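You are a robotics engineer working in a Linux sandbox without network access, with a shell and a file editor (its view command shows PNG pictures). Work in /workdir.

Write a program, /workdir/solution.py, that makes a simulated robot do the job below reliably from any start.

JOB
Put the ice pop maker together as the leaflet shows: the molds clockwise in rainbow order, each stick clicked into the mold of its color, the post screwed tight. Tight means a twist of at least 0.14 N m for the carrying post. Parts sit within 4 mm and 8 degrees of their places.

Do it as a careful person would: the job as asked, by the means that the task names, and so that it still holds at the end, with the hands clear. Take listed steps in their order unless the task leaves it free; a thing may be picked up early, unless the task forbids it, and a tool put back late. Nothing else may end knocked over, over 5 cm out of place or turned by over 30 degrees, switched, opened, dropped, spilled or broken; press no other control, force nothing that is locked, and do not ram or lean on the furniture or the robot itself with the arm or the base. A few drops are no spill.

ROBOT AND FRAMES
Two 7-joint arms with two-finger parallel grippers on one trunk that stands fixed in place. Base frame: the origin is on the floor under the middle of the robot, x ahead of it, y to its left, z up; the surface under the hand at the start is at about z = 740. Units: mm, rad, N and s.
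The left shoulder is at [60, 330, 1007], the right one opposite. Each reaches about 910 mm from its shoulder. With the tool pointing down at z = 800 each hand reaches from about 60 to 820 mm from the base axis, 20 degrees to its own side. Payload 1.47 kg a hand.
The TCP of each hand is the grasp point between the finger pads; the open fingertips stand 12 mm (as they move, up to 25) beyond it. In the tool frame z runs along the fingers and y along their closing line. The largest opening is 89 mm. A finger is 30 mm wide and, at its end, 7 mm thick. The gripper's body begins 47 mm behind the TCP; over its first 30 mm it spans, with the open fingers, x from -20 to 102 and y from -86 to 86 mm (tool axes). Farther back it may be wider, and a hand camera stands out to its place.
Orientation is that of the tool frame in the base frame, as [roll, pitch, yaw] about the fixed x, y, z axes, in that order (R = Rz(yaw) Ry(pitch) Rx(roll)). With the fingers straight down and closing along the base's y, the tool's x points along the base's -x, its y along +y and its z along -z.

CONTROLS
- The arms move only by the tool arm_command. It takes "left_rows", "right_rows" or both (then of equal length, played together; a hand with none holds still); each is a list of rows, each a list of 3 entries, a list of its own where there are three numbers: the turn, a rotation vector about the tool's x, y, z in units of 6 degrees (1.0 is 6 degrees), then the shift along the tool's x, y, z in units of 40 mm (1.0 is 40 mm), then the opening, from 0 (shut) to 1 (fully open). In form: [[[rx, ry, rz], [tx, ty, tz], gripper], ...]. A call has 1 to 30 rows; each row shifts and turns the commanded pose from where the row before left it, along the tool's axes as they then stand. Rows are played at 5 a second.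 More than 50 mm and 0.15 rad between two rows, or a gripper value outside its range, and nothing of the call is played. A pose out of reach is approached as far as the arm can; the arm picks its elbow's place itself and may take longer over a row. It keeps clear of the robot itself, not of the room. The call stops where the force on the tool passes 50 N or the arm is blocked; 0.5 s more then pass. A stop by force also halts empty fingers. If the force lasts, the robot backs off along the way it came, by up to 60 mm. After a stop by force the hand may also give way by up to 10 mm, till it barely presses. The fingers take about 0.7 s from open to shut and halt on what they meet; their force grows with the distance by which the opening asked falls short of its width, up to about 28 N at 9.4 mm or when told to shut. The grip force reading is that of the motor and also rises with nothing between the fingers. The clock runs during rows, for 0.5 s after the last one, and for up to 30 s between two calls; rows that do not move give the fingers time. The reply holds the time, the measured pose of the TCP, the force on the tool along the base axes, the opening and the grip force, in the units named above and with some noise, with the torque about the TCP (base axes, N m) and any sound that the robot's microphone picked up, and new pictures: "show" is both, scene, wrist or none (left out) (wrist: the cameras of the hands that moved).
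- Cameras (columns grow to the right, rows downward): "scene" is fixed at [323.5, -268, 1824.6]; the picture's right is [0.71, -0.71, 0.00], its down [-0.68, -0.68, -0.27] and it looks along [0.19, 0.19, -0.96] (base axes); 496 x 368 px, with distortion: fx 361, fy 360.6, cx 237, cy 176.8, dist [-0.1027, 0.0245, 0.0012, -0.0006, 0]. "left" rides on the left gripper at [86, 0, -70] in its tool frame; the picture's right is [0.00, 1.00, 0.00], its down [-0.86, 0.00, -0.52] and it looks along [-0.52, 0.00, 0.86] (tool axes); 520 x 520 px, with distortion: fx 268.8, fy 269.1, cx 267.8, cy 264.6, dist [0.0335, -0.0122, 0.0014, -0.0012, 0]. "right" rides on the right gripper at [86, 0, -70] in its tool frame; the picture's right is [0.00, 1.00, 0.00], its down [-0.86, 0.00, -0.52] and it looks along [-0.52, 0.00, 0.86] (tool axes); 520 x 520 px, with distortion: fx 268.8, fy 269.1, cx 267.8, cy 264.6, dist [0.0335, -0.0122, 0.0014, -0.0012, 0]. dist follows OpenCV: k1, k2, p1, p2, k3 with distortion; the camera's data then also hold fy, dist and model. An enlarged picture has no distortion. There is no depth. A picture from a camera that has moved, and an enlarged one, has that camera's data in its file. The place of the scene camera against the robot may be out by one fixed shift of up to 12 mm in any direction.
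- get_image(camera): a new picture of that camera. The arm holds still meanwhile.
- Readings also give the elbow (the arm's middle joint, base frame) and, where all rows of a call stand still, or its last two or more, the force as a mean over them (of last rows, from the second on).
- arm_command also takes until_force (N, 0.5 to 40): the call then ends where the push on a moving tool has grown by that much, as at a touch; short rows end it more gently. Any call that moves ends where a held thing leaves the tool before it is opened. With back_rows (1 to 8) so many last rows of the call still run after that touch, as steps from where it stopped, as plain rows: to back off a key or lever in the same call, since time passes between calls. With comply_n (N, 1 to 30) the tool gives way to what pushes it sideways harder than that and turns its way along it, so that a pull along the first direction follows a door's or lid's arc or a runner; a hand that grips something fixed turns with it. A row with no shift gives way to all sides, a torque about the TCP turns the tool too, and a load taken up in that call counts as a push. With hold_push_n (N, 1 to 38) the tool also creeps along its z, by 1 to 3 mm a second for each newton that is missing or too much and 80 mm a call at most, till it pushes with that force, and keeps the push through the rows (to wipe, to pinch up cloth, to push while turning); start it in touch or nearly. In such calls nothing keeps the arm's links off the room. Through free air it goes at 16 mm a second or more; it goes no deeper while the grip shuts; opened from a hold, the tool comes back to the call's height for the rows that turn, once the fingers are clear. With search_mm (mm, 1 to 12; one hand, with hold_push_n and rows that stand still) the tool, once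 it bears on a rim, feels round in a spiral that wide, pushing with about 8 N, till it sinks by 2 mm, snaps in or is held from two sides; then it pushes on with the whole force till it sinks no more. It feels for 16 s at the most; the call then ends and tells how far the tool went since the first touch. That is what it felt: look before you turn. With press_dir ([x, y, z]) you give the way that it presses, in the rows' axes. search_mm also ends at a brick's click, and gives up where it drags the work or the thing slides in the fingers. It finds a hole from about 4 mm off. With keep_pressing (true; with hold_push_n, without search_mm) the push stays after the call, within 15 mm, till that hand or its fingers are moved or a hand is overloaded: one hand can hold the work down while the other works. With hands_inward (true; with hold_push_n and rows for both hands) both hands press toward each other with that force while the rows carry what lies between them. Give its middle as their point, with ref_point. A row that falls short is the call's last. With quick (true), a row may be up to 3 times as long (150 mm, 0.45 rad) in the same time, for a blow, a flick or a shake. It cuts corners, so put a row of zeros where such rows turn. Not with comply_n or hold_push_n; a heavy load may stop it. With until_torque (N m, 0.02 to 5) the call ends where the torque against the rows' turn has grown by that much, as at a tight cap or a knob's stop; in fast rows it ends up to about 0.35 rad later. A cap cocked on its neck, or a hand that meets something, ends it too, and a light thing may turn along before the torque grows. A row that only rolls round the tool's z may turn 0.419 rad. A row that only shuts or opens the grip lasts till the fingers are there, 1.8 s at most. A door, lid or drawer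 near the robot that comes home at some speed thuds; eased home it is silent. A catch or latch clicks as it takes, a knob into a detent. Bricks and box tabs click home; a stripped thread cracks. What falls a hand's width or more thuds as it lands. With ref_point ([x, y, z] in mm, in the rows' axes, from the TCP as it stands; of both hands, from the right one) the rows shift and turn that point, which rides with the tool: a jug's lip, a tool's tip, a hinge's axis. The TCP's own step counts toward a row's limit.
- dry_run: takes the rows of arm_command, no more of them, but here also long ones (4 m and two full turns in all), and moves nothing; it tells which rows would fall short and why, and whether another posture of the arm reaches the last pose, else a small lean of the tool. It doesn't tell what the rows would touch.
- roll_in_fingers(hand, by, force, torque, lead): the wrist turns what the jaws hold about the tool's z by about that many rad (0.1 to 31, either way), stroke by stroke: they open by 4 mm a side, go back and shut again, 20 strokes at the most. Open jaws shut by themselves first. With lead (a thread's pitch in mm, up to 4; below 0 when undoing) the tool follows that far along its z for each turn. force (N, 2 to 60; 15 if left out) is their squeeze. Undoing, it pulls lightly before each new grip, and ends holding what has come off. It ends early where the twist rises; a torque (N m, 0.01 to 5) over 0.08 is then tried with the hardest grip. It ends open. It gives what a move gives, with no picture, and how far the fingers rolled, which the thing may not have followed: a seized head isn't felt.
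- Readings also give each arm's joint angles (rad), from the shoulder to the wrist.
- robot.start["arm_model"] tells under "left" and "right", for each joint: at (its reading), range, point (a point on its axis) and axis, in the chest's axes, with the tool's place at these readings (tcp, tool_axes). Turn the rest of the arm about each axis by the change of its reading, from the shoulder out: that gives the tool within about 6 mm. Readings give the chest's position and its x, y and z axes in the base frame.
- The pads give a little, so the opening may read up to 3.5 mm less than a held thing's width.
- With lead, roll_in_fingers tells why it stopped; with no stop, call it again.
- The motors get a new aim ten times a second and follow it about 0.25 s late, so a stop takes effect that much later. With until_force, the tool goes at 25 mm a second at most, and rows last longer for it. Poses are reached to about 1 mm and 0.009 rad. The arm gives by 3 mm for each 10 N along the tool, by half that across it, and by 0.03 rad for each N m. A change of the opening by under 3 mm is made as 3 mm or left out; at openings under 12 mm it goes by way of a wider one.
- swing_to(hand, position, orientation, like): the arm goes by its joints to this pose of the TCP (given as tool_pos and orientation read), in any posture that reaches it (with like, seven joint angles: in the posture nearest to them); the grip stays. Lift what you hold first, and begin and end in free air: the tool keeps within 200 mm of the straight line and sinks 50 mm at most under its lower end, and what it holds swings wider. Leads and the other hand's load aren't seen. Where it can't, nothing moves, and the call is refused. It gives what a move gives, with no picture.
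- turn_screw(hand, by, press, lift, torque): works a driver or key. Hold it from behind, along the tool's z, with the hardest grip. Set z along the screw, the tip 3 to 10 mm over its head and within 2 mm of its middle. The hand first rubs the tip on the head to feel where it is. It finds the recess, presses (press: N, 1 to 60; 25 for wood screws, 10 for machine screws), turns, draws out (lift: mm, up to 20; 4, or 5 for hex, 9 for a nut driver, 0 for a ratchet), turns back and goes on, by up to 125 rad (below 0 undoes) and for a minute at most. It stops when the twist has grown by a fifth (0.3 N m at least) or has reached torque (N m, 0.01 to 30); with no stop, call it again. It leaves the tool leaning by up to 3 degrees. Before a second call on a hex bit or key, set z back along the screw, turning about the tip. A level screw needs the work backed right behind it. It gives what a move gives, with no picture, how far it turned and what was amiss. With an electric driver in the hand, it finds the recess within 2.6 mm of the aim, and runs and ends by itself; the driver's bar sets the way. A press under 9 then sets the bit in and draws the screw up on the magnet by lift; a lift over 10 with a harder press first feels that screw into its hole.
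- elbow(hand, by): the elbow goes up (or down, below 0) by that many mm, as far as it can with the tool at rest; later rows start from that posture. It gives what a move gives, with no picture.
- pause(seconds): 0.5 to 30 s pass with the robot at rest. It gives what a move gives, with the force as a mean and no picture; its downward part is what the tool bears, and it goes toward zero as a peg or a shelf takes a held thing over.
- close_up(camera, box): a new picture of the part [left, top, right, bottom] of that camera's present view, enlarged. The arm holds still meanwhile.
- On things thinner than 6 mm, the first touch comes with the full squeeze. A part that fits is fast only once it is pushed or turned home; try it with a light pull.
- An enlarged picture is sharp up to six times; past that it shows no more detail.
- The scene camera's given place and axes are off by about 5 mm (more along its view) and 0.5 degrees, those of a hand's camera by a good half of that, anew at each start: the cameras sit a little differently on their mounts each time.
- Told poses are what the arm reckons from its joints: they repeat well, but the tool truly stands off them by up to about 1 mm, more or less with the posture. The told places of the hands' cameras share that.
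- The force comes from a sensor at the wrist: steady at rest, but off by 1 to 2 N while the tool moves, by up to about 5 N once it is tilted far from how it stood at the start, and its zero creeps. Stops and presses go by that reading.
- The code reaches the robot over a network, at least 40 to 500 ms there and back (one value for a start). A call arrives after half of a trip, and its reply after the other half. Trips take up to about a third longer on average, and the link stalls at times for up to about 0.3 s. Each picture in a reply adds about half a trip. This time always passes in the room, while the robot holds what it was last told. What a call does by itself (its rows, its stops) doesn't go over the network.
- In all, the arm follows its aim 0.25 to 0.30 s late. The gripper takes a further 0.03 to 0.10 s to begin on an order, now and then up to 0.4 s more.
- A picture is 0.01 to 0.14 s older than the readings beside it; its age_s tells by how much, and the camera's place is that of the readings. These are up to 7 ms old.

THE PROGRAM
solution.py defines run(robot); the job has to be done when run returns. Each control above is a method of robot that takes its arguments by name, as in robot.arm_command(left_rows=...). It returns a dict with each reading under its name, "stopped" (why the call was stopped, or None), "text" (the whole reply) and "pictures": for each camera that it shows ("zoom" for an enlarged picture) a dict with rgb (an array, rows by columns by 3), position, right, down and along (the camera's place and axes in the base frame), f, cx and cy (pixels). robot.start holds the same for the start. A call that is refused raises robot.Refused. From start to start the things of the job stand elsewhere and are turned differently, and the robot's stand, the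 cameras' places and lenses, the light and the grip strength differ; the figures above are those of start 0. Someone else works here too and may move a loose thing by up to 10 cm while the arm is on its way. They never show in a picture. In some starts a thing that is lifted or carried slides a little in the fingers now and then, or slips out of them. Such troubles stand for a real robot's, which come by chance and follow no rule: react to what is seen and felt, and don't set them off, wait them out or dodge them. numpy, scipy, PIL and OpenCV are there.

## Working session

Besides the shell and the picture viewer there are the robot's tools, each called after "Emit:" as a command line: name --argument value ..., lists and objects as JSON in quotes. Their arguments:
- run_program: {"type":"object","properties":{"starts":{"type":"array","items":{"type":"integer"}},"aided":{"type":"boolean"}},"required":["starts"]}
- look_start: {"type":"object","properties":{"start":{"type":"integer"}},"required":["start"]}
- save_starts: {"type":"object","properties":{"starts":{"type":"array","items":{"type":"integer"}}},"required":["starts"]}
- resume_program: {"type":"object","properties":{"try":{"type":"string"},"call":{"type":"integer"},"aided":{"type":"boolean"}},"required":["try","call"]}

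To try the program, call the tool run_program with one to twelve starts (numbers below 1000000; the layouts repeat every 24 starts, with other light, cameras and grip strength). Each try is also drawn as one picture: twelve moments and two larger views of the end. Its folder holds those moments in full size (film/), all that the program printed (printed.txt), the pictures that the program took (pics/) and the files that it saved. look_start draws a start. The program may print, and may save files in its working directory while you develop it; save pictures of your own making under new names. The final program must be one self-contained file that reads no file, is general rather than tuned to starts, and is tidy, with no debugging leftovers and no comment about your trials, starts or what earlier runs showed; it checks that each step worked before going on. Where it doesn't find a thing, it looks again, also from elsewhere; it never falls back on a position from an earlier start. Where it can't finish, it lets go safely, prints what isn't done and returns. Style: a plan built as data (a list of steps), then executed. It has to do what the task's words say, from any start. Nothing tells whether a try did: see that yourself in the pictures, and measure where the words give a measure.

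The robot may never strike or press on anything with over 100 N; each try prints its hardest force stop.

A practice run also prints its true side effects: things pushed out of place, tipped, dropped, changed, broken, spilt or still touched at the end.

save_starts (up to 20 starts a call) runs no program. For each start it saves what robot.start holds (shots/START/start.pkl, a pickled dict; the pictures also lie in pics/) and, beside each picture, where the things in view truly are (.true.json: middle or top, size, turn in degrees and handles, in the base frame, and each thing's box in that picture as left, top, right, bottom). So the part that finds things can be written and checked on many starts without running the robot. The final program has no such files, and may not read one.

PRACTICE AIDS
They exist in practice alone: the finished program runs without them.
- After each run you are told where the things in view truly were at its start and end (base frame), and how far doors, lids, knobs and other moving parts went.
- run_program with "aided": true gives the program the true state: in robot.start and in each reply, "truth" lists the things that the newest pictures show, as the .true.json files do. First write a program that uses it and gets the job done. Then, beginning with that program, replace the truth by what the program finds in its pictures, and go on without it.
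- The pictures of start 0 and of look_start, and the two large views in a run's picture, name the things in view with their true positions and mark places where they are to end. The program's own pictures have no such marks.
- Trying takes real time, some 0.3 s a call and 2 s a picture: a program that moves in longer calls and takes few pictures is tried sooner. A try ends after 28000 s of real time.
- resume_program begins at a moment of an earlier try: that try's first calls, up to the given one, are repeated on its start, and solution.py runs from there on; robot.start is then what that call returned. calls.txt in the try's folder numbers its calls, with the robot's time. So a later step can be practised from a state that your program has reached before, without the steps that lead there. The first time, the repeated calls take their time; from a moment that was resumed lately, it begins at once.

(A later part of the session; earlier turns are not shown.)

```bash
cd /workdir && cat dev/src/30_vision*
```

```text
# ---------------------------------------------------------------- seeing

TINTS = {'red': (8, 24, 0.6), 'orange': (61, 13, 0.72), 'yellow': (85, 11, 0.62),
         'green': (126, 24, 0.42), 'blue': (216, 24, 0.4)}
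WOOD_TINT = np.array([0.19, 0.31, -0.25])


def step_up(x, width):
    return np.clip(0.5 + x / width, 0, 1)


class Eye:
    """What is known of one hand camera: how it sits on its mount, and what white looks like to it."""

    def __init__(self):
        self.mount = np.eye(4)
        self.white = None


class View:
    """One picture without distortion, with the robot's own parts that may be in the way."""

    def __init__(self, picture, eye, blind):
        self.eye, self.blind = eye, blind
        self.f, self.centre = picture['f'], np.array([picture['cx'], picture['cy']])
        self.told = frame(picture['along'], picture['right'], picture['position'])
        rgb = np.asarray(picture['rgb'])
        if 'dist' in picture:
            K = np.array([[self.f, 0, self.centre[0]], [0, picture['fy'], self.centre[1]], [0, 0, 1]])
            ideal = np.array([K[0], [0, self.f, self.centre[1]], K[2]])
            grid = cv2.initUndistortRectifyMap(K, np.array(picture['dist']), None, ideal, rgb.shape[1::-1], cv2.CV_32FC1)
            rgb = cv2.remap(rgb, *grid, cv2.INTER_LINEAR, borderMode=cv2.BORDER_REPLICATE)
        self.size = np.array(rgb.shape[1::-1])
        self.smooth = cv2.GaussianBlur(rgb.astype(np.float32), (0, 0), 0.9) + 4
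        logs = np.log(self.smooth)
        self.tint = np.dstack([logs[..., 0] - logs[..., 1], logs[..., 1] - logs[..., 2], logs.mean(2)])
        self.cues = {}
        if eye.white is None:
            eye.white = self.wood() - WOOD_TINT

    def wood(self):
        """The middle tint of all that is about as brown as wood."""
        tints = self.tint[::4, ::4].reshape(-1, 3)
        return np.median(tints[(np.abs(tints[:, :2] - (0.25, 0.42)) < (0.15, 0.22)).all(1)], axis=0)

    @property
    def pose(self):
        return self.told @ self.eye.mount

    def project(self, points):
        T = self.pose
        seen = (points - T[:3, 3]) @ T[:3, :3]
        depth = np.maximum(seen[..., 2], 1)
        return self.centre + self.f * seen[..., :2] / depth[..., None], depth

    def ground(self, pixels, z):
        """Where the rays through the pixels meet the level z."""
        T = self.pose
        rays = np.insert((np.asarray(pixels) - self.centre) / self.f, 2, 1, axis=-1) @ T[:3, :3].T
        return T[:3, 3] + rays * ((z - T[2, 3]) / np.minimum(rays[..., 2:], -0.05))

    def shows(self, points, screens=Boxes()):
        pixels, depth = self.project(points)
        inside = (pixels > 2).all(1) & (pixels < self.size - 3).all(1) & (depth > 20)
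        return inside & ~(self.blind + screens).hide(self.pose[:3, 3], points)

    def cue(self, name):
        """How much each pixel looks like the named colour or stuff, from 0 to 1."""
        if name not in self.cues:
            u, v, light = np.moveaxis(self.tint - self.eye.white.astype(np.float32), 2, 0)
            strength = np.hypot(u, v)
            if name in TINTS:
                hue, spread, least = TINTS[name]
                off = np.abs((np.degrees(np.arctan2(v, u)) - hue + 180) % 360 - 180)
                if name == 'orange':
                    least = least - 0.2 * np.clip(light + 0.5, -0.6, 0.4)
                like = step_up(spread - off, 6) * step_up(strength - least, 0.2)
            elif name == 'wood':
                like = step_up(u + v - 0.28, 0.15) * step_up(0.8 - strength, 0.1) * step_up(0.15 - np.abs(u - 0.55 * v), 0.1)
            elif name == 'board':
                like = step_up(-0.07 - u - v, 0.08) * step_up(0.38 - strength, 0.1) * step_up(0.2 - np.abs(u - v), 0.1)
            elif name == 'white':
                like = step_up(0.17 - strength, 0.12) * step_up(u + v + 0.08, 0.08) * step_up(light + 0.7, 0.3)
            else:
                like = step_up(0.2 - strength, 0.2) * step_up(-0.62 - light, 0.6)
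            self.cues[name] = like.astype(np.float32)
        return self.cues[name]


def sample(image, pixels):
    pixels = np.asarray(pixels, np.float32)
    return cv2.remap(image, pixels[..., 0], pixels[..., 1], cv2.INTER_LINEAR, borderMode=cv2.BORDER_REPLICATE)


def hull_of(pixels):
    return cv2.convexHull(pixels.astype(np.float32), returnPoints=False)[:, 0]


def outline(view, shape, T, screens):
    """The shape's edges that the view should show: points, outward normals in the picture, and rim signs."""
    eye = view.pose[:3, 3]
    facing = T[:3, 2] @ unit(eye - T[:3, 3]) > 0.3
    hulls, rows = [], []
    for body, sign in [(solid, 0) for solid in shape.solids] + list(shape.rims if facing else ()):
        points = placed(T, body)
        pixels, depth = view.project(points)
        order = hull_of(pixels)
        points, pixels = points[order], pixels[order]
        sides = np.roll(pixels, -1, 0) - pixels
        lengths = np.linalg.norm(sides, axis=1) + 1e-6
        normals = sides[:, ::-1] * (1, -1) / lengths[:, None]
        ends = np.cumsum(lengths)
        along = np.arange(0, ends[-1], max(3.0, shape.span / 50 * view.f / depth.mean(), ends[-1] / 300))
        k = np.minimum(np.searchsorted(ends, along, 'right'), len(ends) - 1)
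        share = (1 - (ends[k] - along) / lengths[k])[:, None]
        rows.append((points[k] + share * (np.roll(points, -1, 0) - points)[k], normals[k], np.full(len(k), sign)))
        if not sign:
            hulls.append((normals, (normals * pixels).sum(1)))
    points, normals, signs = (np.concatenate(column) for column in zip(*rows))
    keep = view.shows(points, screens + shape.screens.at(T))
    beyond = view.project(points)[0] + 2 * normals
    for sides, offsets in hulls:
        keep &= (signs != 0) | (beyond @ sides.T > offsets).any(1)
    return points[keep], normals[keep], signs[keep]


def edges(view, shape, cue, T, screens, reach):
    """Seeks the real edges within `reach` mm of the outline.

    Gives the outline's points, the way in which each may be off, by how much, and how clear the edge is."""
    points, normals, signs = outline(view, shape, T, screens)
    if not len(points):
        return points, points, signs, signs
    pixels, depth = view.project(points)
    scale = view.f / depth
    radius = max(2.0, min(reach * scale.mean(), 60.0))
    steps = np.arange(-np.ceil(radius) - 3, np.ceil(radius) + 3.5)
    grid = pixels[:, None] + normals[:, None] * steps[:, None]
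    like, rgb = sample(view.cue(cue), grid), sample(view.smooth, grid)
    change, level = rgb[:, 2:-4] - rgb[:, 4:-2], rgb[:, 3:-3].mean(2)
    shade = change.mean(2)
    slope = np.where(signs[:, None] == 0, np.linalg.norm(change - 0.6 * shade[..., None], axis=2) * 1.3,
                     np.maximum(signs[:, None] * shade, 0))
    drop = np.maximum(like[:, :-6] + like[:, 1:-5] - like[:, 5:-1] - like[:, 6:], 0) / 2
    clear = np.where(signs[:, None] == 0, drop, 1) * slope / (slope + 0.08 * level)
    peak = np.where(signs[:, None] == 0, np.minimum(drop / 0.4, 1), 1) * slope
    steps, rows = steps[3:-3], np.arange(len(points))
    k = np.clip((peak * np.exp(-0.5 * (steps / radius) ** 2)).argmax(1), 1, len(steps) - 2)
    a, b, c = peak[rows, k - 1], peak[rows, k], peak[rows, k + 1]
    off = steps[k] + np.clip(0.5 * (a - c) / np.minimum(a - 2 * b + c, -1e-6), -1, 1)
    ways = np.column_stack([normals, -((pixels - view.centre) * normals).sum(1) / view.f]) @ view.pose[:3, :3].T
    return points, ways, off / scale, np.minimum(clear[rows, k] / 0.4, 1)


def motion(delta):
    return pose(Rot.from_rotvec(delta[3:]).as_matrix(), delta[:3])


def leverage(points, ways, F):
    """How a small shift and turn in the axes of F moves the points along their ways."""
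    return np.hstack([ways @ F[:3, :3], np.cross(points - F[:3, 3], ways) @ F[:3, :3]])


FREE = (20, 20, 20, 0.6, 0.6, 0.6)
ON_TABLE = (30, 30, 1.0, 0.002, 0.002, 0.5)
RESTING = (15, 15, 6, 0.001, 0.001, 0.3)


def refine(views, shape, cue, T, screens, reaches, leeway=FREE, axes=None, eye=None):
    """Moves the pose till the outline lies on the pictures' edges, within the leeway along the given axes.

    With an eye, the camera's place on its mount is adjusted too."""
    F = T if axes is None else axes
    stiffness = 3 / np.square(np.r_[leeway, (4, 4, 4, 0.008, 0.008, 0.008) if eye else ()])
    state, start = np.zeros(len(stiffness)), T
    if eye:
        state[6:] = np.r_[eye.mount[:3, 3], Rot.from_matrix(eye.mount[:3, :3]).as_rotvec()]
    for reach in reaches:
        rows = []
        for view in views:
            points, ways, off, clear = edges(view, shape, cue, T, screens, reach)
            J = leverage(points, ways, pose(F[:3, :3], F[:3, 3] + F[:3, :3] @ state[:3]))
            rows.append((np.hstack([J, -leverage(points, ways, view.pose)]) if eye else J, off, clear))
        J, off, clear = (np.concatenate(column) for column in zip(*rows))
        step = np.zeros(len(state))
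        for _ in range(4):
            weights = clear / (1 + ((off - J @ step) / max(0.4, reach / 4)) ** 2)
            step = np.linalg.solve(J.T * weights @ J + np.diag(stiffness), J.T @ (weights * off) - stiffness * state)
        state += step
        T = F @ motion(state[:6]) @ inv(F) @ start
        if eye:
            eye.mount = motion(state[6:])
    return T


def support(views, shape, cue, T, screens, slack=1.0):
    """The share of the outline that lies on real edges; a thing that is mostly hidden gets less."""
    hits = total = 0
    for view in views:
        _, _, off, clear = edges(view, shape, cue, T, screens, 2 * slack)
        pixel = view.project(T[:3, 3])[1] / view.f
        hits += (clear * np.exp(-0.5 * (off / np.hypot(slack, 0.6 * pixel)) ** 2)).sum()
        total += len(off)
    return hits / (total + 12)


def silhouette(view, solids, T, corner, zoom, size):
    mask = np.zeros((size, size), np.uint8)
    for solid in solids:
        pixels = (view.project(placed(T, solid))[0] - corner) * zoom
        cv2.fillConvexPoly(mask, np.round(pixels[hull_of(pixels)] * 8).astype(np.int32), 1, shift=3)
    return mask


def resting(shape, turned, floor):
    """The pose over the origin with this turn in which the shape just touches the floor."""
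    return shift(z=floor - placed(turned, shape.points)[:, 2].min()) @ turned


def guesses(view, shape, cue, blob, screens, count):
    """The resting poses that best cover a blob of the picture, as (overlap, pose)."""
    rows, columns = np.nonzero(blob)
    middle, size = np.array([columns.mean(), rows.mean()]), 64
    zoom = size / (1.5 * shape.span * view.f / view.project(view.ground(middle, TABLE_Z + 30))[1])
    corner = middle - size / 2 / zoom
    cells = corner + np.stack(np.meshgrid(np.arange(size), np.arange(size)), 2) / zoom
    wanted, found = sample(blob * view.cue(cue), cells), []
    for rest, sunk in [(rest, 0) for rest in shape.rests] + [(np.eye(4), shape.sinks)] * (shape.sinks > 0):
        height = resting(shape, rest, TABLE_Z + 6)[2, 3]
        level = max(height, TABLE_Z + 72 * (sunk > 0))
        known = view.shows(view.ground(cells.reshape(-1, 2), level), screens).reshape(size, size)
        for yaw in np.arange(0, 2 * np.pi, np.pi / 12)[:12 if abs(rest[2, 2]) > 0.99 else None]:
            T = shift(*view.ground(middle, height + 7 * (sunk > 0))) @ turn('z', yaw) @ rest
            moments = cv2.moments(silhouette(view, shape.solids[sunk:], T, corner, zoom, size), True)
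            seen = corner + np.array([moments['m10'], moments['m01']]) / max(moments['m00'], 1) / zoom
            T[:3, 3] = view.ground(2 * middle - seen, T[2, 3])
            mask = silhouette(view, shape.solids[sunk:], T, corner, zoom, size)
            found.append(((mask * wanted).sum() / (np.maximum(mask * known, wanted).sum() + 1), T))
    return sorted(found, key=lambda guess: -guess[0])[:count]


def blobs(view, cue, screens, near, within):
    """Patches of the cue's colour that have about the size of a part."""
    mask = cv2.morphologyEx((view.cue(cue) > 0.5).astype(np.uint8), cv2.MORPH_OPEN, np.ones((3, 3), np.uint8))
    mask[rows, columns] = view.shows(view.ground(np.column_stack([columns, rows]), TABLE_Z + 12), screens)
    count, labels, stats, middles = cv2.connectedComponentsWithStats(mask)
    for k in range(1, count):
        spot = view.ground(middles[k], TABLE_Z + 25)
        area = stats[k, cv2.CC_STAT_AREA] * (view.project(spot)[1] / view.f) ** 2
        if 400 < area < 14000 and np.linalg.norm((spot - near)[:2]) < within:
            yield labels == k


def laid_flat(shape, T):
    """The nearest pose in which the shape rests on a level surface, if one is near."""
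    ups = np.array([(rest @ turn('z', spin))[2, :3] for rest in shape.rests for spin in (0, np.pi)]) @ T[:3, :3].T
    up = ups[ups[:, 2].argmax()]
    return [pose(Rot.from_rotvec(np.cross(up, UP)).as_matrix() @ T[:3, :3], T[:3, 3])] if up[2] > 0.96 else []


def settle(views, shape, cue, starts, screens, reaches):
    """Fits a loose part; a pose that rests flat counts a little more. Gives the best (support, pose)."""
    found = []
    for T in starts:
        T = refine(views, shape, cue, T, screens, reaches)
        found.append((support(views, shape, cue, T, screens), T))
        for flat in laid_flat(shape, T):
            flat = refine(views, shape, cue, flat, screens, (4, 3, 2, 2), RESTING, pose(t=flat[:3, 3]))
            found.append((support(views, shape, cue, flat, screens) + 0.04, flat))
    found = [(score, T) for score, T in found if -6 < placed(T, shape.points)[:, 2].min() - TABLE_Z < 95]
    return max(found + [(0.0, None)], key=lambda fit: fit[0])


def lookalikes(T):
    """The pose itself, and the poses end for end and on the other side."""
    level = frame(T[:3, 2], UP + (0.01, 0, 0), T[:3, 3])
    return [T, level @ turn('x', np.pi) @ inv(level) @ T, T @ turn('z', np.pi / 2)]


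def search(views, shape, cue, screens, backdrop, near, within):
    """Seeks a mold or stick within a distance of a place. Gives the best (support, pose), or (0, None)."""
    seeds = [guess for view in views for blob in blobs(view, cue, backdrop, near, within)
             for guess in guesses(view, shape, cue, blob, screens, 4)]
    tried, rough = [], []
    for overlap, T in sorted(seeds, key=lambda seed: -seed[0]):
        if overlap > 0.25 and len(tried) < 12 and all(gap > 8 or angle > 0.2 for gap, angle in (apart(T, U) for U in tried)):
            tried.append(T)
            T = refine(views, shape, cue, T, screens, (14, 10, 6, 4), (20, 20, 10, 0.004, 0.004, 0.3), pose(t=T[:3, 3]))
            rough.append((support(views, shape, cue, T, screens, 2.5), T))
    rough = [T for _, T in sorted(rough, key=lambda fit: -fit[0])[:3]]
    return settle(views, shape, cue, rough + lookalikes(rough[0])[1:] if rough else [], screens, (8, 6, 4, 3, 2))


CELL = 4.0
MAP_X, MAP_Y = np.arange(200, 1100, CELL), np.arange(-800, 800, CELL)
MAP = np.stack(np.meshgrid(MAP_X, MAP_Y, indexing='ij'), 2)


def top_view(views, cue, z, screens=Boxes()):
    """A map of the cue at level z, as a mean over the views, and where any of them sees."""
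    points = np.insert(MAP, 2, z, axis=2)
    total, seen = np.zeros((2,) + MAP.shape[:2], np.float32)
    for view in views:
        shown = view.shows(points.reshape(-1, 3), screens).reshape(seen.shape)
        total += shown * sample(view.cue(cue), view.project(points)[0])
        seen += shown
    return total / np.maximum(seen, 1), seen > 0


def stamp(outline_points, yaw, margin):
    """A template of a flat convex outline: +1 inside and -1 in a margin round it, each part scaled to one."""
    reach = int((np.linalg.norm(outline_points[:, :2], axis=1).max() + margin) / CELL) + 1
    inside = np.zeros((2 * reach + 1,) * 2, np.uint8)
    cells = placed(turn('z', yaw), outline_points)[:, 1::-1] / CELL + reach
    cv2.fillConvexPoly(inside, np.round(cells[hull_of(cells)] * 8).astype(np.int32), 1, shift=3)
    rim = (cv2.distanceTransform(1 - inside, cv2.DIST_L2, 3) <= margin / CELL) & (inside == 0)
    return (inside / inside.sum() - rim / rim.sum()).astype(np.float32)


def best_stamps(cue_map, outline_points, yaws, margin, count):
    """The places and yaws at which a flat outline matches a map best, as poses on the table."""
    scores = np.stack([cv2.filter2D(cue_map, -1, stamp(outline_points, yaw, margin), borderType=cv2.BORDER_CONSTANT)
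                       for yaw in yaws])
    best, found = scores.max(0), []
    for _ in range(count):
        i, j = np.unravel_index(best.argmax(), best.shape)
        found.append(shift(*MAP[i, j], TABLE_Z) @ turn('z', yaws[scores[:, i, j].argmax()]))
        best[np.linalg.norm(MAP - MAP[i, j], axis=2) < 50] = -1
    return found


def best_fit(views, shape, cue, starts, screens, reaches, leeway=FREE, slack=1.0):
    """Refines each of the poses and gives the best (support, pose)."""
    poses = [refine(views, shape, cue, T, screens, reaches, leeway) for T in starts]
    return max(((support(views, shape, cue, T, screens, slack), T) for T in poses), key=lambda found: found[0])


def find_stand(views, screens):
    white, _ = top_view(views, 'white', TABLE_Z + POCKET_FLOOR)
    starts = [T @ turn('z', yaw) for T in best_stamps(white, STAND.points, [0], 16, 2)
              for yaw in np.arange(5) * 2 * np.pi / 25]
    return best_fit(views, STAND, 'white', starts, screens, (10, 7, 4, 2), ON_TABLE, 1.5)


def find_boards(views, screens):
    """Gives the (support, pose) of the rack and of the plain board."""
    blue, _ = top_view(views, 'board', TABLE_Z + 9)
    spots = best_stamps(blue, BOARD.points, np.arange(0, np.pi, np.pi / 30), 20, 1)
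    blue[np.abs(placed(inv(spots[0]), np.insert(MAP, 2, 0, axis=2))[..., :2] / (150, 130)).max(2) < 1] = 0
    spots += best_stamps(blue, BOARD.points, np.arange(0, np.pi, np.pi / 30), 20, 1)
    fits = [[best_fit(views, shape, 'board', [T @ turn('z', yaw) for yaw in (0, 0.12, -0.12, np.pi / 2)], screens,
                      (16, 12, 8, 5, 3, 2), ON_TABLE) for shape in (RACK, BOARD)] for T in spots]
    k = int(fits[1][0][0] + fits[0][1][0] > fits[0][0][0] + fits[1][1][0])
    return fits[k][0], fits[1 - k][1]


def find_post(views, screens, near, within):
    dark, _ = top_view(views, 'dark', TABLE_Z + 18)
    dark[np.linalg.norm(MAP - near[:2], axis=2) > within + 75] = 0
    spots = best_stamps(dark, rounded(9, 72, 4, 0), np.arange(0, np.pi, np.pi / 24), 12, 4)
    starts = [T @ shift(z=18) @ turn('x', tilt) for T in spots for tilt in (1.5, -1.5)]
    return best_fit(views, POST, 'dark', starts, screens, (14, 10, 7, 4, 2))


def find_table(views):
    """The far edge (x) and the right edge (y) of the table's wood; walls stand there."""
    wood, seen = top_view(views, 'wood', TABLE_Z)
    wood = wood > 0.5
    rows, columns = (wood.sum(axis) > 0.15 * seen.sum(axis) + 8 for axis in (1, 0))
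    return MAP_X[rows].max(), MAP_Y[columns].min()


def find_leaflet(views, screens, far, right):
    white, _ = top_view(views, 'white', TABLE_Z, screens)
    white[(MAP[..., 0] > far - 20) | (MAP[..., 1] < right + 20)] = 0
    spots = best_stamps(white, rounded(30, 210, 1, 0), np.linspace(-0.4, 0.4, 27), 20, 4)
    return best_fit(views, LEAFLET, 'white', [T @ shift(-30) for T in spots], screens, (30, 20, 12, 6, 3),
                    (60, 60, 1, 0.002, 0.002, 0.3), 2.0)


def find_cloth(views, screens):
    """Strips that cover the checked cloth, where red and white lie finely mixed."""
    for view in views:
        view.cues['cloth'] = step_up(np.minimum(*(cv2.blur(view.cue(cue), (15, 15)) for cue in ('red', 'white'))) - 0.1, 0.06)
    mixed = (top_view(views, 'cloth', TABLE_Z + 15, screens)[0] > 0.3).astype(np.uint8)
    mixed = cv2.morphologyEx(mixed, cv2.MORPH_CLOSE, np.ones((7, 7), np.uint8))
    cells = MAP[cv2.morphologyEx(mixed, cv2.MORPH_OPEN, np.ones((9, 9), np.uint8)) > 0]
    strips = [cells[cells[:, 0] // 16 == k] for k in np.unique(cells[:, 0] // 16)]
    return Boxes.spanning(*[(s[:, 0].min() - 2, s[:, 0].max() + 2, s[:, 1].min(), s[:, 1].max(), TABLE_Z, TABLE_Z + 30)
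                            for s in strips])
```

```bash
cd /workdir && cat dev/src/40_motion* dev/src/50_finding*
```

```text
# ---------------------------------------------------------------- moving and looking

class Thing:
    """A thing of the job. Its pose is None while it is not known; its seat is its place in the stand's frame."""

    def __init__(self, name, shape, cue):
        self.name, self.shape, self.cue = name, shape, cue
        self.pose = self.seat = None
        self.seated = self.done = False

    @property
    def boxes(self):
        return self.shape.boxes.at(self.pose)

    @property
    def points(self):
        return placed(self.pose, self.shape.points[::5])


class Hand:
    """An arm's state. While it holds a thing, `grip` is the tool's pose in that thing's frame."""

    def __init__(self, start, name):
        self.name, self.side = name, 1 if name == 'left' else -1
        self.chain, self.eye = Chain(start, name), Eye()
        self.rest = shift(380, self.side * 300, 1060) @ turn('z', self.side * 1.3) @ DOWN
        self.held = self.grip = self.width = self.other = None
        self.opening = FULL_GAP
        self.read(start)

    def read(self, reply):
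        def reading(key):
            return np.array(reply[f'{self.name}_{key}'], float)
        self.pose = pose(Rot.from_euler('xyz', reading('orientation')).as_matrix(), reading('tool_pos'))
        self.joints, self.gap = reading('joint angles'), float(reading('finger_gap'))
        self.force, self.torque = reading('force'), reading('wrist_torque')
        if self.held:
            self.held.pose = self.pose @ inv(self.grip)

    def tool_boxes(self):
        """The gripper and its load, in the tool's frame."""
        return gripper_boxes(self.gap) + (self.held.shape.boxes.at(inv(self.grip)) if self.held else Boxes())

    def arm_boxes(self):
        links = self.chain.links(self.joints)
        return Boxes(links.poses[0], links.halves) + gripper_boxes(self.gap).at(self.pose)

    def resting_boxes(self):
        """The room that the arm takes while it waits, with a margin."""
        links = self.chain.links(self.chain.inverse(self.rest)[0])
        return (Boxes(links.poses[0], links.halves) + gripper_boxes(FULL_GAP).at(self.rest)).grown(30)


class Bench:
    """The robot at its table: what is known to stand there, and how to move and look among it."""

    def __init__(self, robot):
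        self.robot = robot
        self.hands = self.left, self.right = [Hand(robot.start, name) for name in HANDS]
        self.left.other, self.right.other = self.right, self.left
        self.stand, self.post = Thing('stand', STAND, 'white'), Thing('post', POST, 'dark')
        self.molds = [Thing(f'{color} mold', MOLD, color) for color in RAINBOW]
        self.sticks = [Thing(f'{color} stick', STICK, color) for color in RAINBOW]
        self.parts = [self.post] + self.molds + self.sticks
        self.post.seat = shift(z=BOSS_TOP + 74)
        for mold, stick, pocket in zip(self.molds, self.sticks, POCKETS):
            mold.seat = pocket @ shift(z=POCKET_FLOOR + 40)
            stick.seat = mold.seat @ STICK_IN_MOLD
        self.table = Boxes.spanning((270, 1300, -900, 900, TABLE_Z - 100, TABLE_Z))
        self.walls = Boxes.spanning((270, 1300, -900, 900, TABLE_Z, TABLE_Z + 140), (740, 1300, -900, 900, TABLE_Z, 1010),
                                    (-500, 1300, -900, -480, 0, 2000))
        self.plates, self.troughs, self.leaflet, self.cloth = Boxes(), Boxes(), Boxes(), Boxes()

    def call(self, control, **arguments):
        reply = getattr(self.robot, control)(**arguments)
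        for hand in self.hands:
            if f'{hand.name}_tool_pos' in reply:
                hand.read(reply)
        return reply

    def clutter(self, *but):
        """All that stands up from the table, but for the given things."""
        things = [t.boxes for t in [self.stand] + self.parts if t.pose is not None and t not in but]
        return sum(things, self.troughs + self.leaflet)

    def riders(self):
        return [part for part in self.parts if part.seated]

    def obstacles(self, *but):
        return self.clutter(*but) + self.table + self.plates + self.walls

    def screens(self, thing):
        return self.clutter(thing).grown(-0.5)

    def room(self, hand, q):
        """For postures of an arm, the gap to all round it; the other arm counts as nearer than it is."""
        tool, links = hand.tool_boxes().at(hand.chain.forward(q)[0]), hand.chain.links(q)
        things, arm = self.obstacles(hand.held) + self.cloth, hand.other.arm_boxes()
        return np.min([tool.gap(things), links.gap(things), tool.gap(arm, 45) - 15, links.gap(arm, 60) - 30], axis=0)

    def ways(self, hand, T, goal):
        """Lists of postures that lead to the goal, the short ones first."""
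        def postures(poses):
            q, ok = hand.chain.inverse(np.array(poses))
            return [[posture] for posture in q[ok]] + [[]]
        def raised(P):
            inward = unit((hand.chain.shoulder - P[:3, 3]) * (1, 1, 0))
            return [shift(*(UP * up + inward * back)) @ P for up, back in ((60, 0), (130, 20), (60, 70), (170, 100))]
        firsts = postures(raised(hand.pose) + [hand.pose @ shift(z=-80), hand.rest])
        lasts = postures(raised(T) + [T @ shift(z=-80), shift(z=80) @ hand.rest])
        turned = [[np.r_[q[0][:6], goal[6]]] for q in firsts[:-1]] + [[np.r_[q[0][:6], hand.joints[6]]] for q in lasts[:-1]]
        ways = [[hand.joints] + a + b + [goal] for a in firsts for b in lasts]
        ways += [[hand.joints] + a + b + [goal] for a, b in zip(firsts[:-1], turned)]
        ways += [[hand.joints] + a + b + [goal] for a, b in zip(turned[len(firsts) - 1:], lasts)]
        return sorted(ways, key=lambda way: np.abs(np.diff(way, axis=0)).max(1).sum() + 0.4 * len(way))

    def is_clear(self, hand, way):
        """Whether a way keeps its distance; near its ends it may be as tight as these are."""
        q = np.vstack([np.linspace(a, b, int(np.abs(b - a) @ (9, 9, 6, 7, 4, 4, 2) * 2) + 2) for a, b in zip(way, way[1:])])
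        room, tool = self.room(hand, q), hand.chain.forward(q)[0][:, :3, 3]
        needed = np.min([room[k] - 2 + 0.1 * np.linalg.norm(tool - tool[k], axis=1) for k in (0, -1)], axis=0)
        return (room > np.minimum(needed, 18)).all()

    def swing(self, hand, goal):
        """Goes by the joints to a posture, in stages where the tool would stray or sink."""
        tool = hand.chain.forward(np.linspace(hand.joints, goal, 9))[0]
        path = tool[:, :3, 3]
        stray = np.linalg.norm(path - np.linspace(path[0], path[-1], 9), axis=1).max()
        if stray > 160 or path[:, 2].min() < min(path[0, 2], path[-1, 2]) - 35:
            self.swing(hand, (hand.joints + goal) / 2)
        reply = self.call('swing_to', hand=hand.name, position=path[-1].tolist(), like=goal.tolist(),
                          orientation=Rot.from_matrix(tool[-1, :3, :3]).as_euler('xyz').tolist())
        self.expect_free(hand, reply)

    def expect_free(self, hand, reply):
        if reply['stopped']:
            raise Trouble(f"the {hand.name} arm was stopped: {reply['stopped']}")

    def travel(self, hand, T):
        """Takes the hand through free air to a pose. Tells whether there was a way."""
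        goals, ok = hand.chain.inverse(T)
        for way in self.ways(hand, T, goals[0]) if ok[0] else ():
            if self.is_clear(hand, [hand.joints] + way[1:]):
                try:
                    for q in way[1:]:
                        self.swing(hand, q)
                except self.robot.Refused:
                    continue
                return True
        return False

    def go(self, hand, T):
        if not self.travel(hand, T):
            raise Trouble(f'there is no clear way for the {hand.name} hand')

    def park(self, hand):
        if apart(hand.pose, hand.rest)[0] > 20:
            self.go(hand, hand.rest)

    def glide(self, hand, T, stride=30.0, still=0, **options):
        """Moves the tool in a straight line, by at most `stride` mm a row, with some still rows after it."""
        step = inv(hand.pose) @ T
        distance, angle = apart(hand.pose, T)
        count = int(np.clip(np.ceil(max(distance / stride, angle / 0.1)), 1, 30 - still))
        spin = Rot.from_matrix(step[:3, :3]).as_rotvec() / count
        rows = [[(spin / np.radians(6)).tolist(), (Rot.from_rotvec(-k * spin).apply(step[:3, 3]) / count / 40).tolist()]
                for k in range(count)]
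        return self.play(hand, rows + [[[0, 0, 0], [0, 0, 0]]] * still, **options)

    def play(self, hand, rows, **options):
        rows = [row + [hand.opening / FULL_GAP] for row in rows]
        return self.call('arm_command', **{f'{hand.name}_rows': rows}, **options)

    def set_fingers(self, hand, opening):
        hand.opening = float(np.clip(opening, 0, FULL_GAP))
        return self.play(hand, [[[0, 0, 0], [0, 0, 0]]] * 2)

    def look(self, hand, focus=None):
        """A picture of the hand's camera; with points to focus on, an enlarged one of these."""
        if focus is None:
            picture = self.call('get_image', camera=hand.name)['pictures'][hand.name]
        else:
            lens = self.robot.start['pictures'][hand.name]
            seen = placed(inv(hand.pose @ CAMERA), focus)
            pixels = (lens['cx'], lens['cy']) + lens['f'] * seen[:, :2] / np.maximum(seen[:, 2:], 30)
            full = len(lens['rgb'])
            size = int(np.clip(np.ptp(pixels, axis=0).max() + 40, full / 4, full))
            corner = np.clip((pixels.min(0) + pixels.max(0) - size) / 2, 0, full - size).astype(int).tolist()
            picture = self.call('close_up', camera=hand.name, box=corner + [c + size for c in corner])['pictures']['zoom']
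        return View(picture, hand.eye, own_screens(hand.gap).at(hand.pose) + hand.other.arm_boxes().grown(1.5))

    def go_to_view(self, hand, points, distance, earlier, screens, aims=None, rolled=0.15):
        """Takes the camera to where it adds most to the earlier views of the points.

        New lines of sight count, and so do new rolls of the camera, by the share `rolled`."""
        if not hand.held and hand.gap < FULL_GAP - 15 and self.room(hand, hand.joints)[0] > 25:
            self.set_fingers(hand, FULL_GAP)
        rays = [-UP] + [(turn('z', a) @ turn('y', tilt))[:3, :3] @ -UP for tilt in (0.35, 0.7) for a in np.arange(8) * np.pi / 4]
        spots = [frame(ray, (1, 0, 0), aim - distance * ray) for aim in aims or [points.mean(0)] for ray in rays]
        rolls = np.array([turn('z', a) @ turn('x', -0.12) for a in np.arange(8) * np.pi / 4])
        cameras = (np.array(spots)[:, None] @ rolls).reshape(-1, 4, 4)
        tools = cameras @ inv(CAMERA)
        q, ok = hand.chain.inverse(tools)
        in_view = np.repeat([~screens.hide(spot[:3, 3], points) for spot in spots], len(rolls), axis=0)[ok]
        cameras, tools, q = cameras[ok], tools[ok], q[ok]
        seen = (points - cameras[:, None, :3, 3]) @ cameras[:, :3, :3]
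        in_view &= (np.abs(seen[..., :2]).max(2) < 0.85 * seen[..., 2]) & (np.linalg.norm(seen, axis=2) < 1.45 * distance)
        in_view &= ~own_screens(hand.gap).at(inv(CAMERA)).hide(np.zeros(3), seen.reshape(-1, 3)).reshape(in_view.shape)
        sights = unit(points - cameras[:, None, :3, 3])
        worth = np.full(in_view.shape, 2.0)
        for view in earlier:
            angles = np.linalg.norm(sights - unit(points - view.pose[:3, 3]), axis=2)
            roll = np.linalg.norm(cameras[:, :3, 0] - view.pose[:3, 0], axis=1)[:, None]
            new = (1 - rolled) * np.minimum(angles / 0.7, 1) + rolled * roll / 2
            worth = np.where(view.shows(points, screens), np.minimum(worth, new), worth)
        gain = (worth * in_view).mean(1)
        for k in np.argsort(0.06 * np.abs(q - hand.joints).max(1) - gain / (gain.max() + 1e-6))[:80]:
            if self.room(hand, q[k])[0] > 22 and self.travel(hand, tools[k]):
                return
        raise Trouble(f'the {hand.name} camera cannot get a view')


# ---------------------------------------------------------------- finding the things

SWINGS = (0, 0.15, -0.15, 0.35, -0.35, 0.6, -0.6)


class Finder(Bench):
    """Finds the things and keeps track of them."""

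    def __init__(self, robot):
        super().__init__(robot)
        self.overviews = []

    def scan(self, hand, count):
        """Pictures of the hand's half of the table, from other places than before."""
        self.park(hand.other)
        points = np.array([(x, hand.side * y, TABLE_Z + 20) for x in range(390, 920, 65) for y in range(-30, 570, 65)])
        aims = [np.array([x, hand.side * y, TABLE_Z]) for x in (500, 720) for y in (130, 380)]
        for _ in range(count):
            self.go_to_view(hand, points, 400, self.overviews[-8:], self.troughs + self.leaflet, aims)
            self.overviews.append(self.look(hand))
        return self.overviews[-count:]

    def adjust_camera(self, hand):
        """Learns from views of the stand how the camera sits and what white is to it."""
        stand, views = self.stand, []
        self.park(hand.other)
        ring = placed(stand.pose, circle(95, 20, 12))
        for _ in range(4):
            self.go_to_view(hand, ring, 290, views, Boxes(), rolled=0.7)
            views.append(self.look(hand, ring))
        middle = placed(stand.pose, circle(30, POCKET_FLOOR))
        hand.eye.white = np.mean([np.median(sample(v.tint, v.project(middle)[0][None])[0], 0) for v in views], 0)
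        for view in views + self.overviews:
            view.cues.clear()
        screens = self.screens(stand)
        score, T = find_stand(views, screens)
        T = refine(views, STAND, 'white', T, screens, (6, 4, 3, 2, 1.5), ON_TABLE, eye=hand.eye)
        if support(views, STAND, 'white', T, screens) < 0.5:
            hand.eye.mount = np.eye(4)
            raise Trouble('the stand is not seen clearly')
        self.note_stand(max((T @ turn('z', k * 2 * np.pi / 5) for k in range(5)), key=lambda S: S[0, 1]))

    def survey(self):
        """Finds the stand, the furniture and the loose parts."""
        views = []
        for hand in self.hands:
            views += self.scan(hand, 4)
        _, self.stand.pose = find_stand(views, Boxes())
        for hand in self.hands[::-1]:
            self.adjust_camera(hand)
        far, right = find_table(views)
        (_, rack), (_, board) = find_boards(views, Boxes())
        self.plates, self.troughs = BOARD.boxes.at(rack) + BOARD.boxes.at(board), TROUGHS.at(rack)
        score, leaflet = find_leaflet(views, self.stand.boxes.grown(6), far, right)
        self.leaflet = LEAFLET.boxes.at(leaflet)
        self.cloth = find_cloth(views, self.leaflet)
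        self.walls = Boxes.spanning((far, far + 100, -900, 900, 0, 2000), (-500, 1300, right - 100, right, 0, 2000))
        for part in self.parts:
            self.seek(part, views, (rack if part in self.sticks else board)[:3, 3], 300)

    def note_stand(self, T):
        self.stand.pose = T
        for hand in self.hands:
            if hand.held is self.stand:
                hand.grip = inv(T) @ hand.pose
        for part in self.riders():
            part.pose = T @ part.seat

    def seek(self, part, views, near, within):
        """Seeks a loose part in the views and notes its pose if it is found."""
        screens = self.screens(part)
        if part is self.post:
            score, T = find_post(views, screens, near, within)
        else:
            mates = [t.boxes for t in self.parts if t.cue == part.cue and t is not part and t.pose is not None]
            score, T = search(views, part.shape, part.cue, screens, sum(mates, self.leaflet + self.cloth.grown(-8)), near, within)
        if score > 0.3:
            part.pose = T
        return score > 0.3

    def shown(self, thing, view):
        """How well a view bears out the pose that is noted for a thing."""
        return support([view], thing.shape, thing.cue, thing.pose, self.screens(thing), 2.0)

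    def notice_changes(self, view):
        """Follows the loose parts that should be in plain sight, but have been moved."""
        for part in self.parts:
            if part.pose is not None and not part.seated and part not in (self.left.held, self.right.held):
                if view.shows(part.points, self.screens(part)).mean() > 0.7 and self.shown(part, view) < 0.2:
                    self.seek(part, [view], part.pose[:3, 3], 140)

    def rediscover(self, part):
        """Seeks a part all over the table, first on the side where it belongs."""
        hand = self.right if part in self.sticks else self.left
        for hand in (hand, hand.other):
            if self.seek(part, self.scan(hand, 3), self.stand.pose[:3, 3], 1000):
                return
        raise Trouble(f'the {part.name} is not to be seen')

    def nearer_hand(self, thing):
        return self.left if thing.pose[1, 3] > 0 else self.right

    def locate(self, part):
        """Looks at a loose part from near by till two views agree on its pose, and gives these."""
        views = []
        for _ in range(6):
            if part.pose is None:
                self.rediscover(part)
            hand, screens = self.nearer_hand(part), self.screens(part)
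            self.park(hand.other)
            self.go_to_view(hand, part.points, 235, views, screens)
            views.append(self.look(hand, placed(shift(*part.pose[:3, 3]), circle(0.7 * part.shape.span, 0, 8))))
            starts = lookalikes(part.pose)[:1 if len(views) == 1 else 2 if part is self.post else 3]
            score, T = settle(views, part.shape, part.cue, starts, screens, (8, 5, 3, 2, 1.5))
            if score > 0.35:
                part.pose = T
                good = [view for view in views if self.shown(part, view) > 0.35]
                if len(good) > 1:
                    return good
            else:
                views = [self.look(hand)]
                if not self.seek(part, views, part.pose[:3, 3], 160):
                    part.pose, views = None, []
        raise Trouble(f'the {part.name} is not seen clearly')

    def follow_stand(self, views):
        """Fits the stand anew near where it was. Tells whether it is still about there."""
        screens = self.screens(self.stand)
        T = refine(views, STAND, 'white', self.stand.pose, screens, (7, 4, 2, 1.5), (10, 10, 0.1, 0.0005, 0.0005, 0.2))
        there = support(views, STAND, 'white', T, screens) > 0.4
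        if there:
            self.note_stand(T)
        return there

    def locate_stand(self, hand):
        """Looks at the stand with an empty hand; if it was moved, finds it and tells its pockets by their molds."""
        views = []
        self.park(hand.other)
        for _ in range(5):
            ring = placed(self.stand.pose, circle(95, 30, 12))
            self.go_to_view(hand, ring, 300, views, self.clutter(self.stand, *self.parts))
            views.append(self.look(hand, ring))
            if self.follow_stand(views):
                return views
            views = [self.look(hand)]
            score, T = find_stand(views, self.troughs + self.leaflet)
            molds = [mold for mold in self.molds if mold.seated]
            def likeness(S):
                return sum(support(views, MOLD, m.cue, S @ m.seat, Boxes(), 4.0) for m in molds) - 0.01 * apart(S, self.stand.pose)[1]
            if score > 0.25:
                self.note_stand(max((T @ turn('z', k * 2 * np.pi / 5) for k in range(5)), key=likeness))
        raise Trouble('the stand is not seen clearly')

    def measure_grip(self, hand, views):
        """Fits the held part's pose in the fingers, where it may have slid or swung. Tells whether it was seen."""
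        part, pads = hand.held, hand.pose @ shift(z=tip_reach(hand.width) - 12)
        screens = self.screens(part)

        def fit(slip):
            T = refine(views, part.shape, part.cue, pads @ slip @ inv(pads) @ part.pose, screens, (6, 4, 3, 2, 1.5, 1),
                       (5, 0.6, 5, 0.025, 0.12, 0.06), pads)
            return support(views, part.shape, part.cue, T, screens), T
        score, T = fit(np.eye(4))
        if score < 0.55:
            fits = [fit(shift(x, 0, z) @ turn('y', a)) for x, z in ((0, 0), (9, 0), (-9, 0), (0, 9)) for a in SWINGS]
            score, T = max([(score, T)] + [(other - 0.06, U) for other, U in fits], key=lambda found: found[0])
        if score > 0.3:
            part.pose, hand.grip = T, inv(T) @ hand.pose
        return score > 0.3

    def check_seat(self, part, views):
        """Fits a part that was set in, and tells whether it is home. The post is seated as soon as it stands on its stud."""
        place = self.stand.pose @ part.seat
        leeway = (4, 4, 4, 0.06, 0.06, 0.001 if part is self.post else 0.1)
        T = refine(views, part.shape, part.cue, place, self.screens(part), (6, 4, 2, 1.5), leeway)
        distance, angle = apart(T, place)
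        upright = support(views, part.shape, part.cue, T, self.screens(part)) > 0.3 and angle < 0.12
        part.seated = bool(upright and distance < (10 if part is self.post else 3.5))
        part.pose = place if part.seated else T
        return part.seated and distance < 3.5
```

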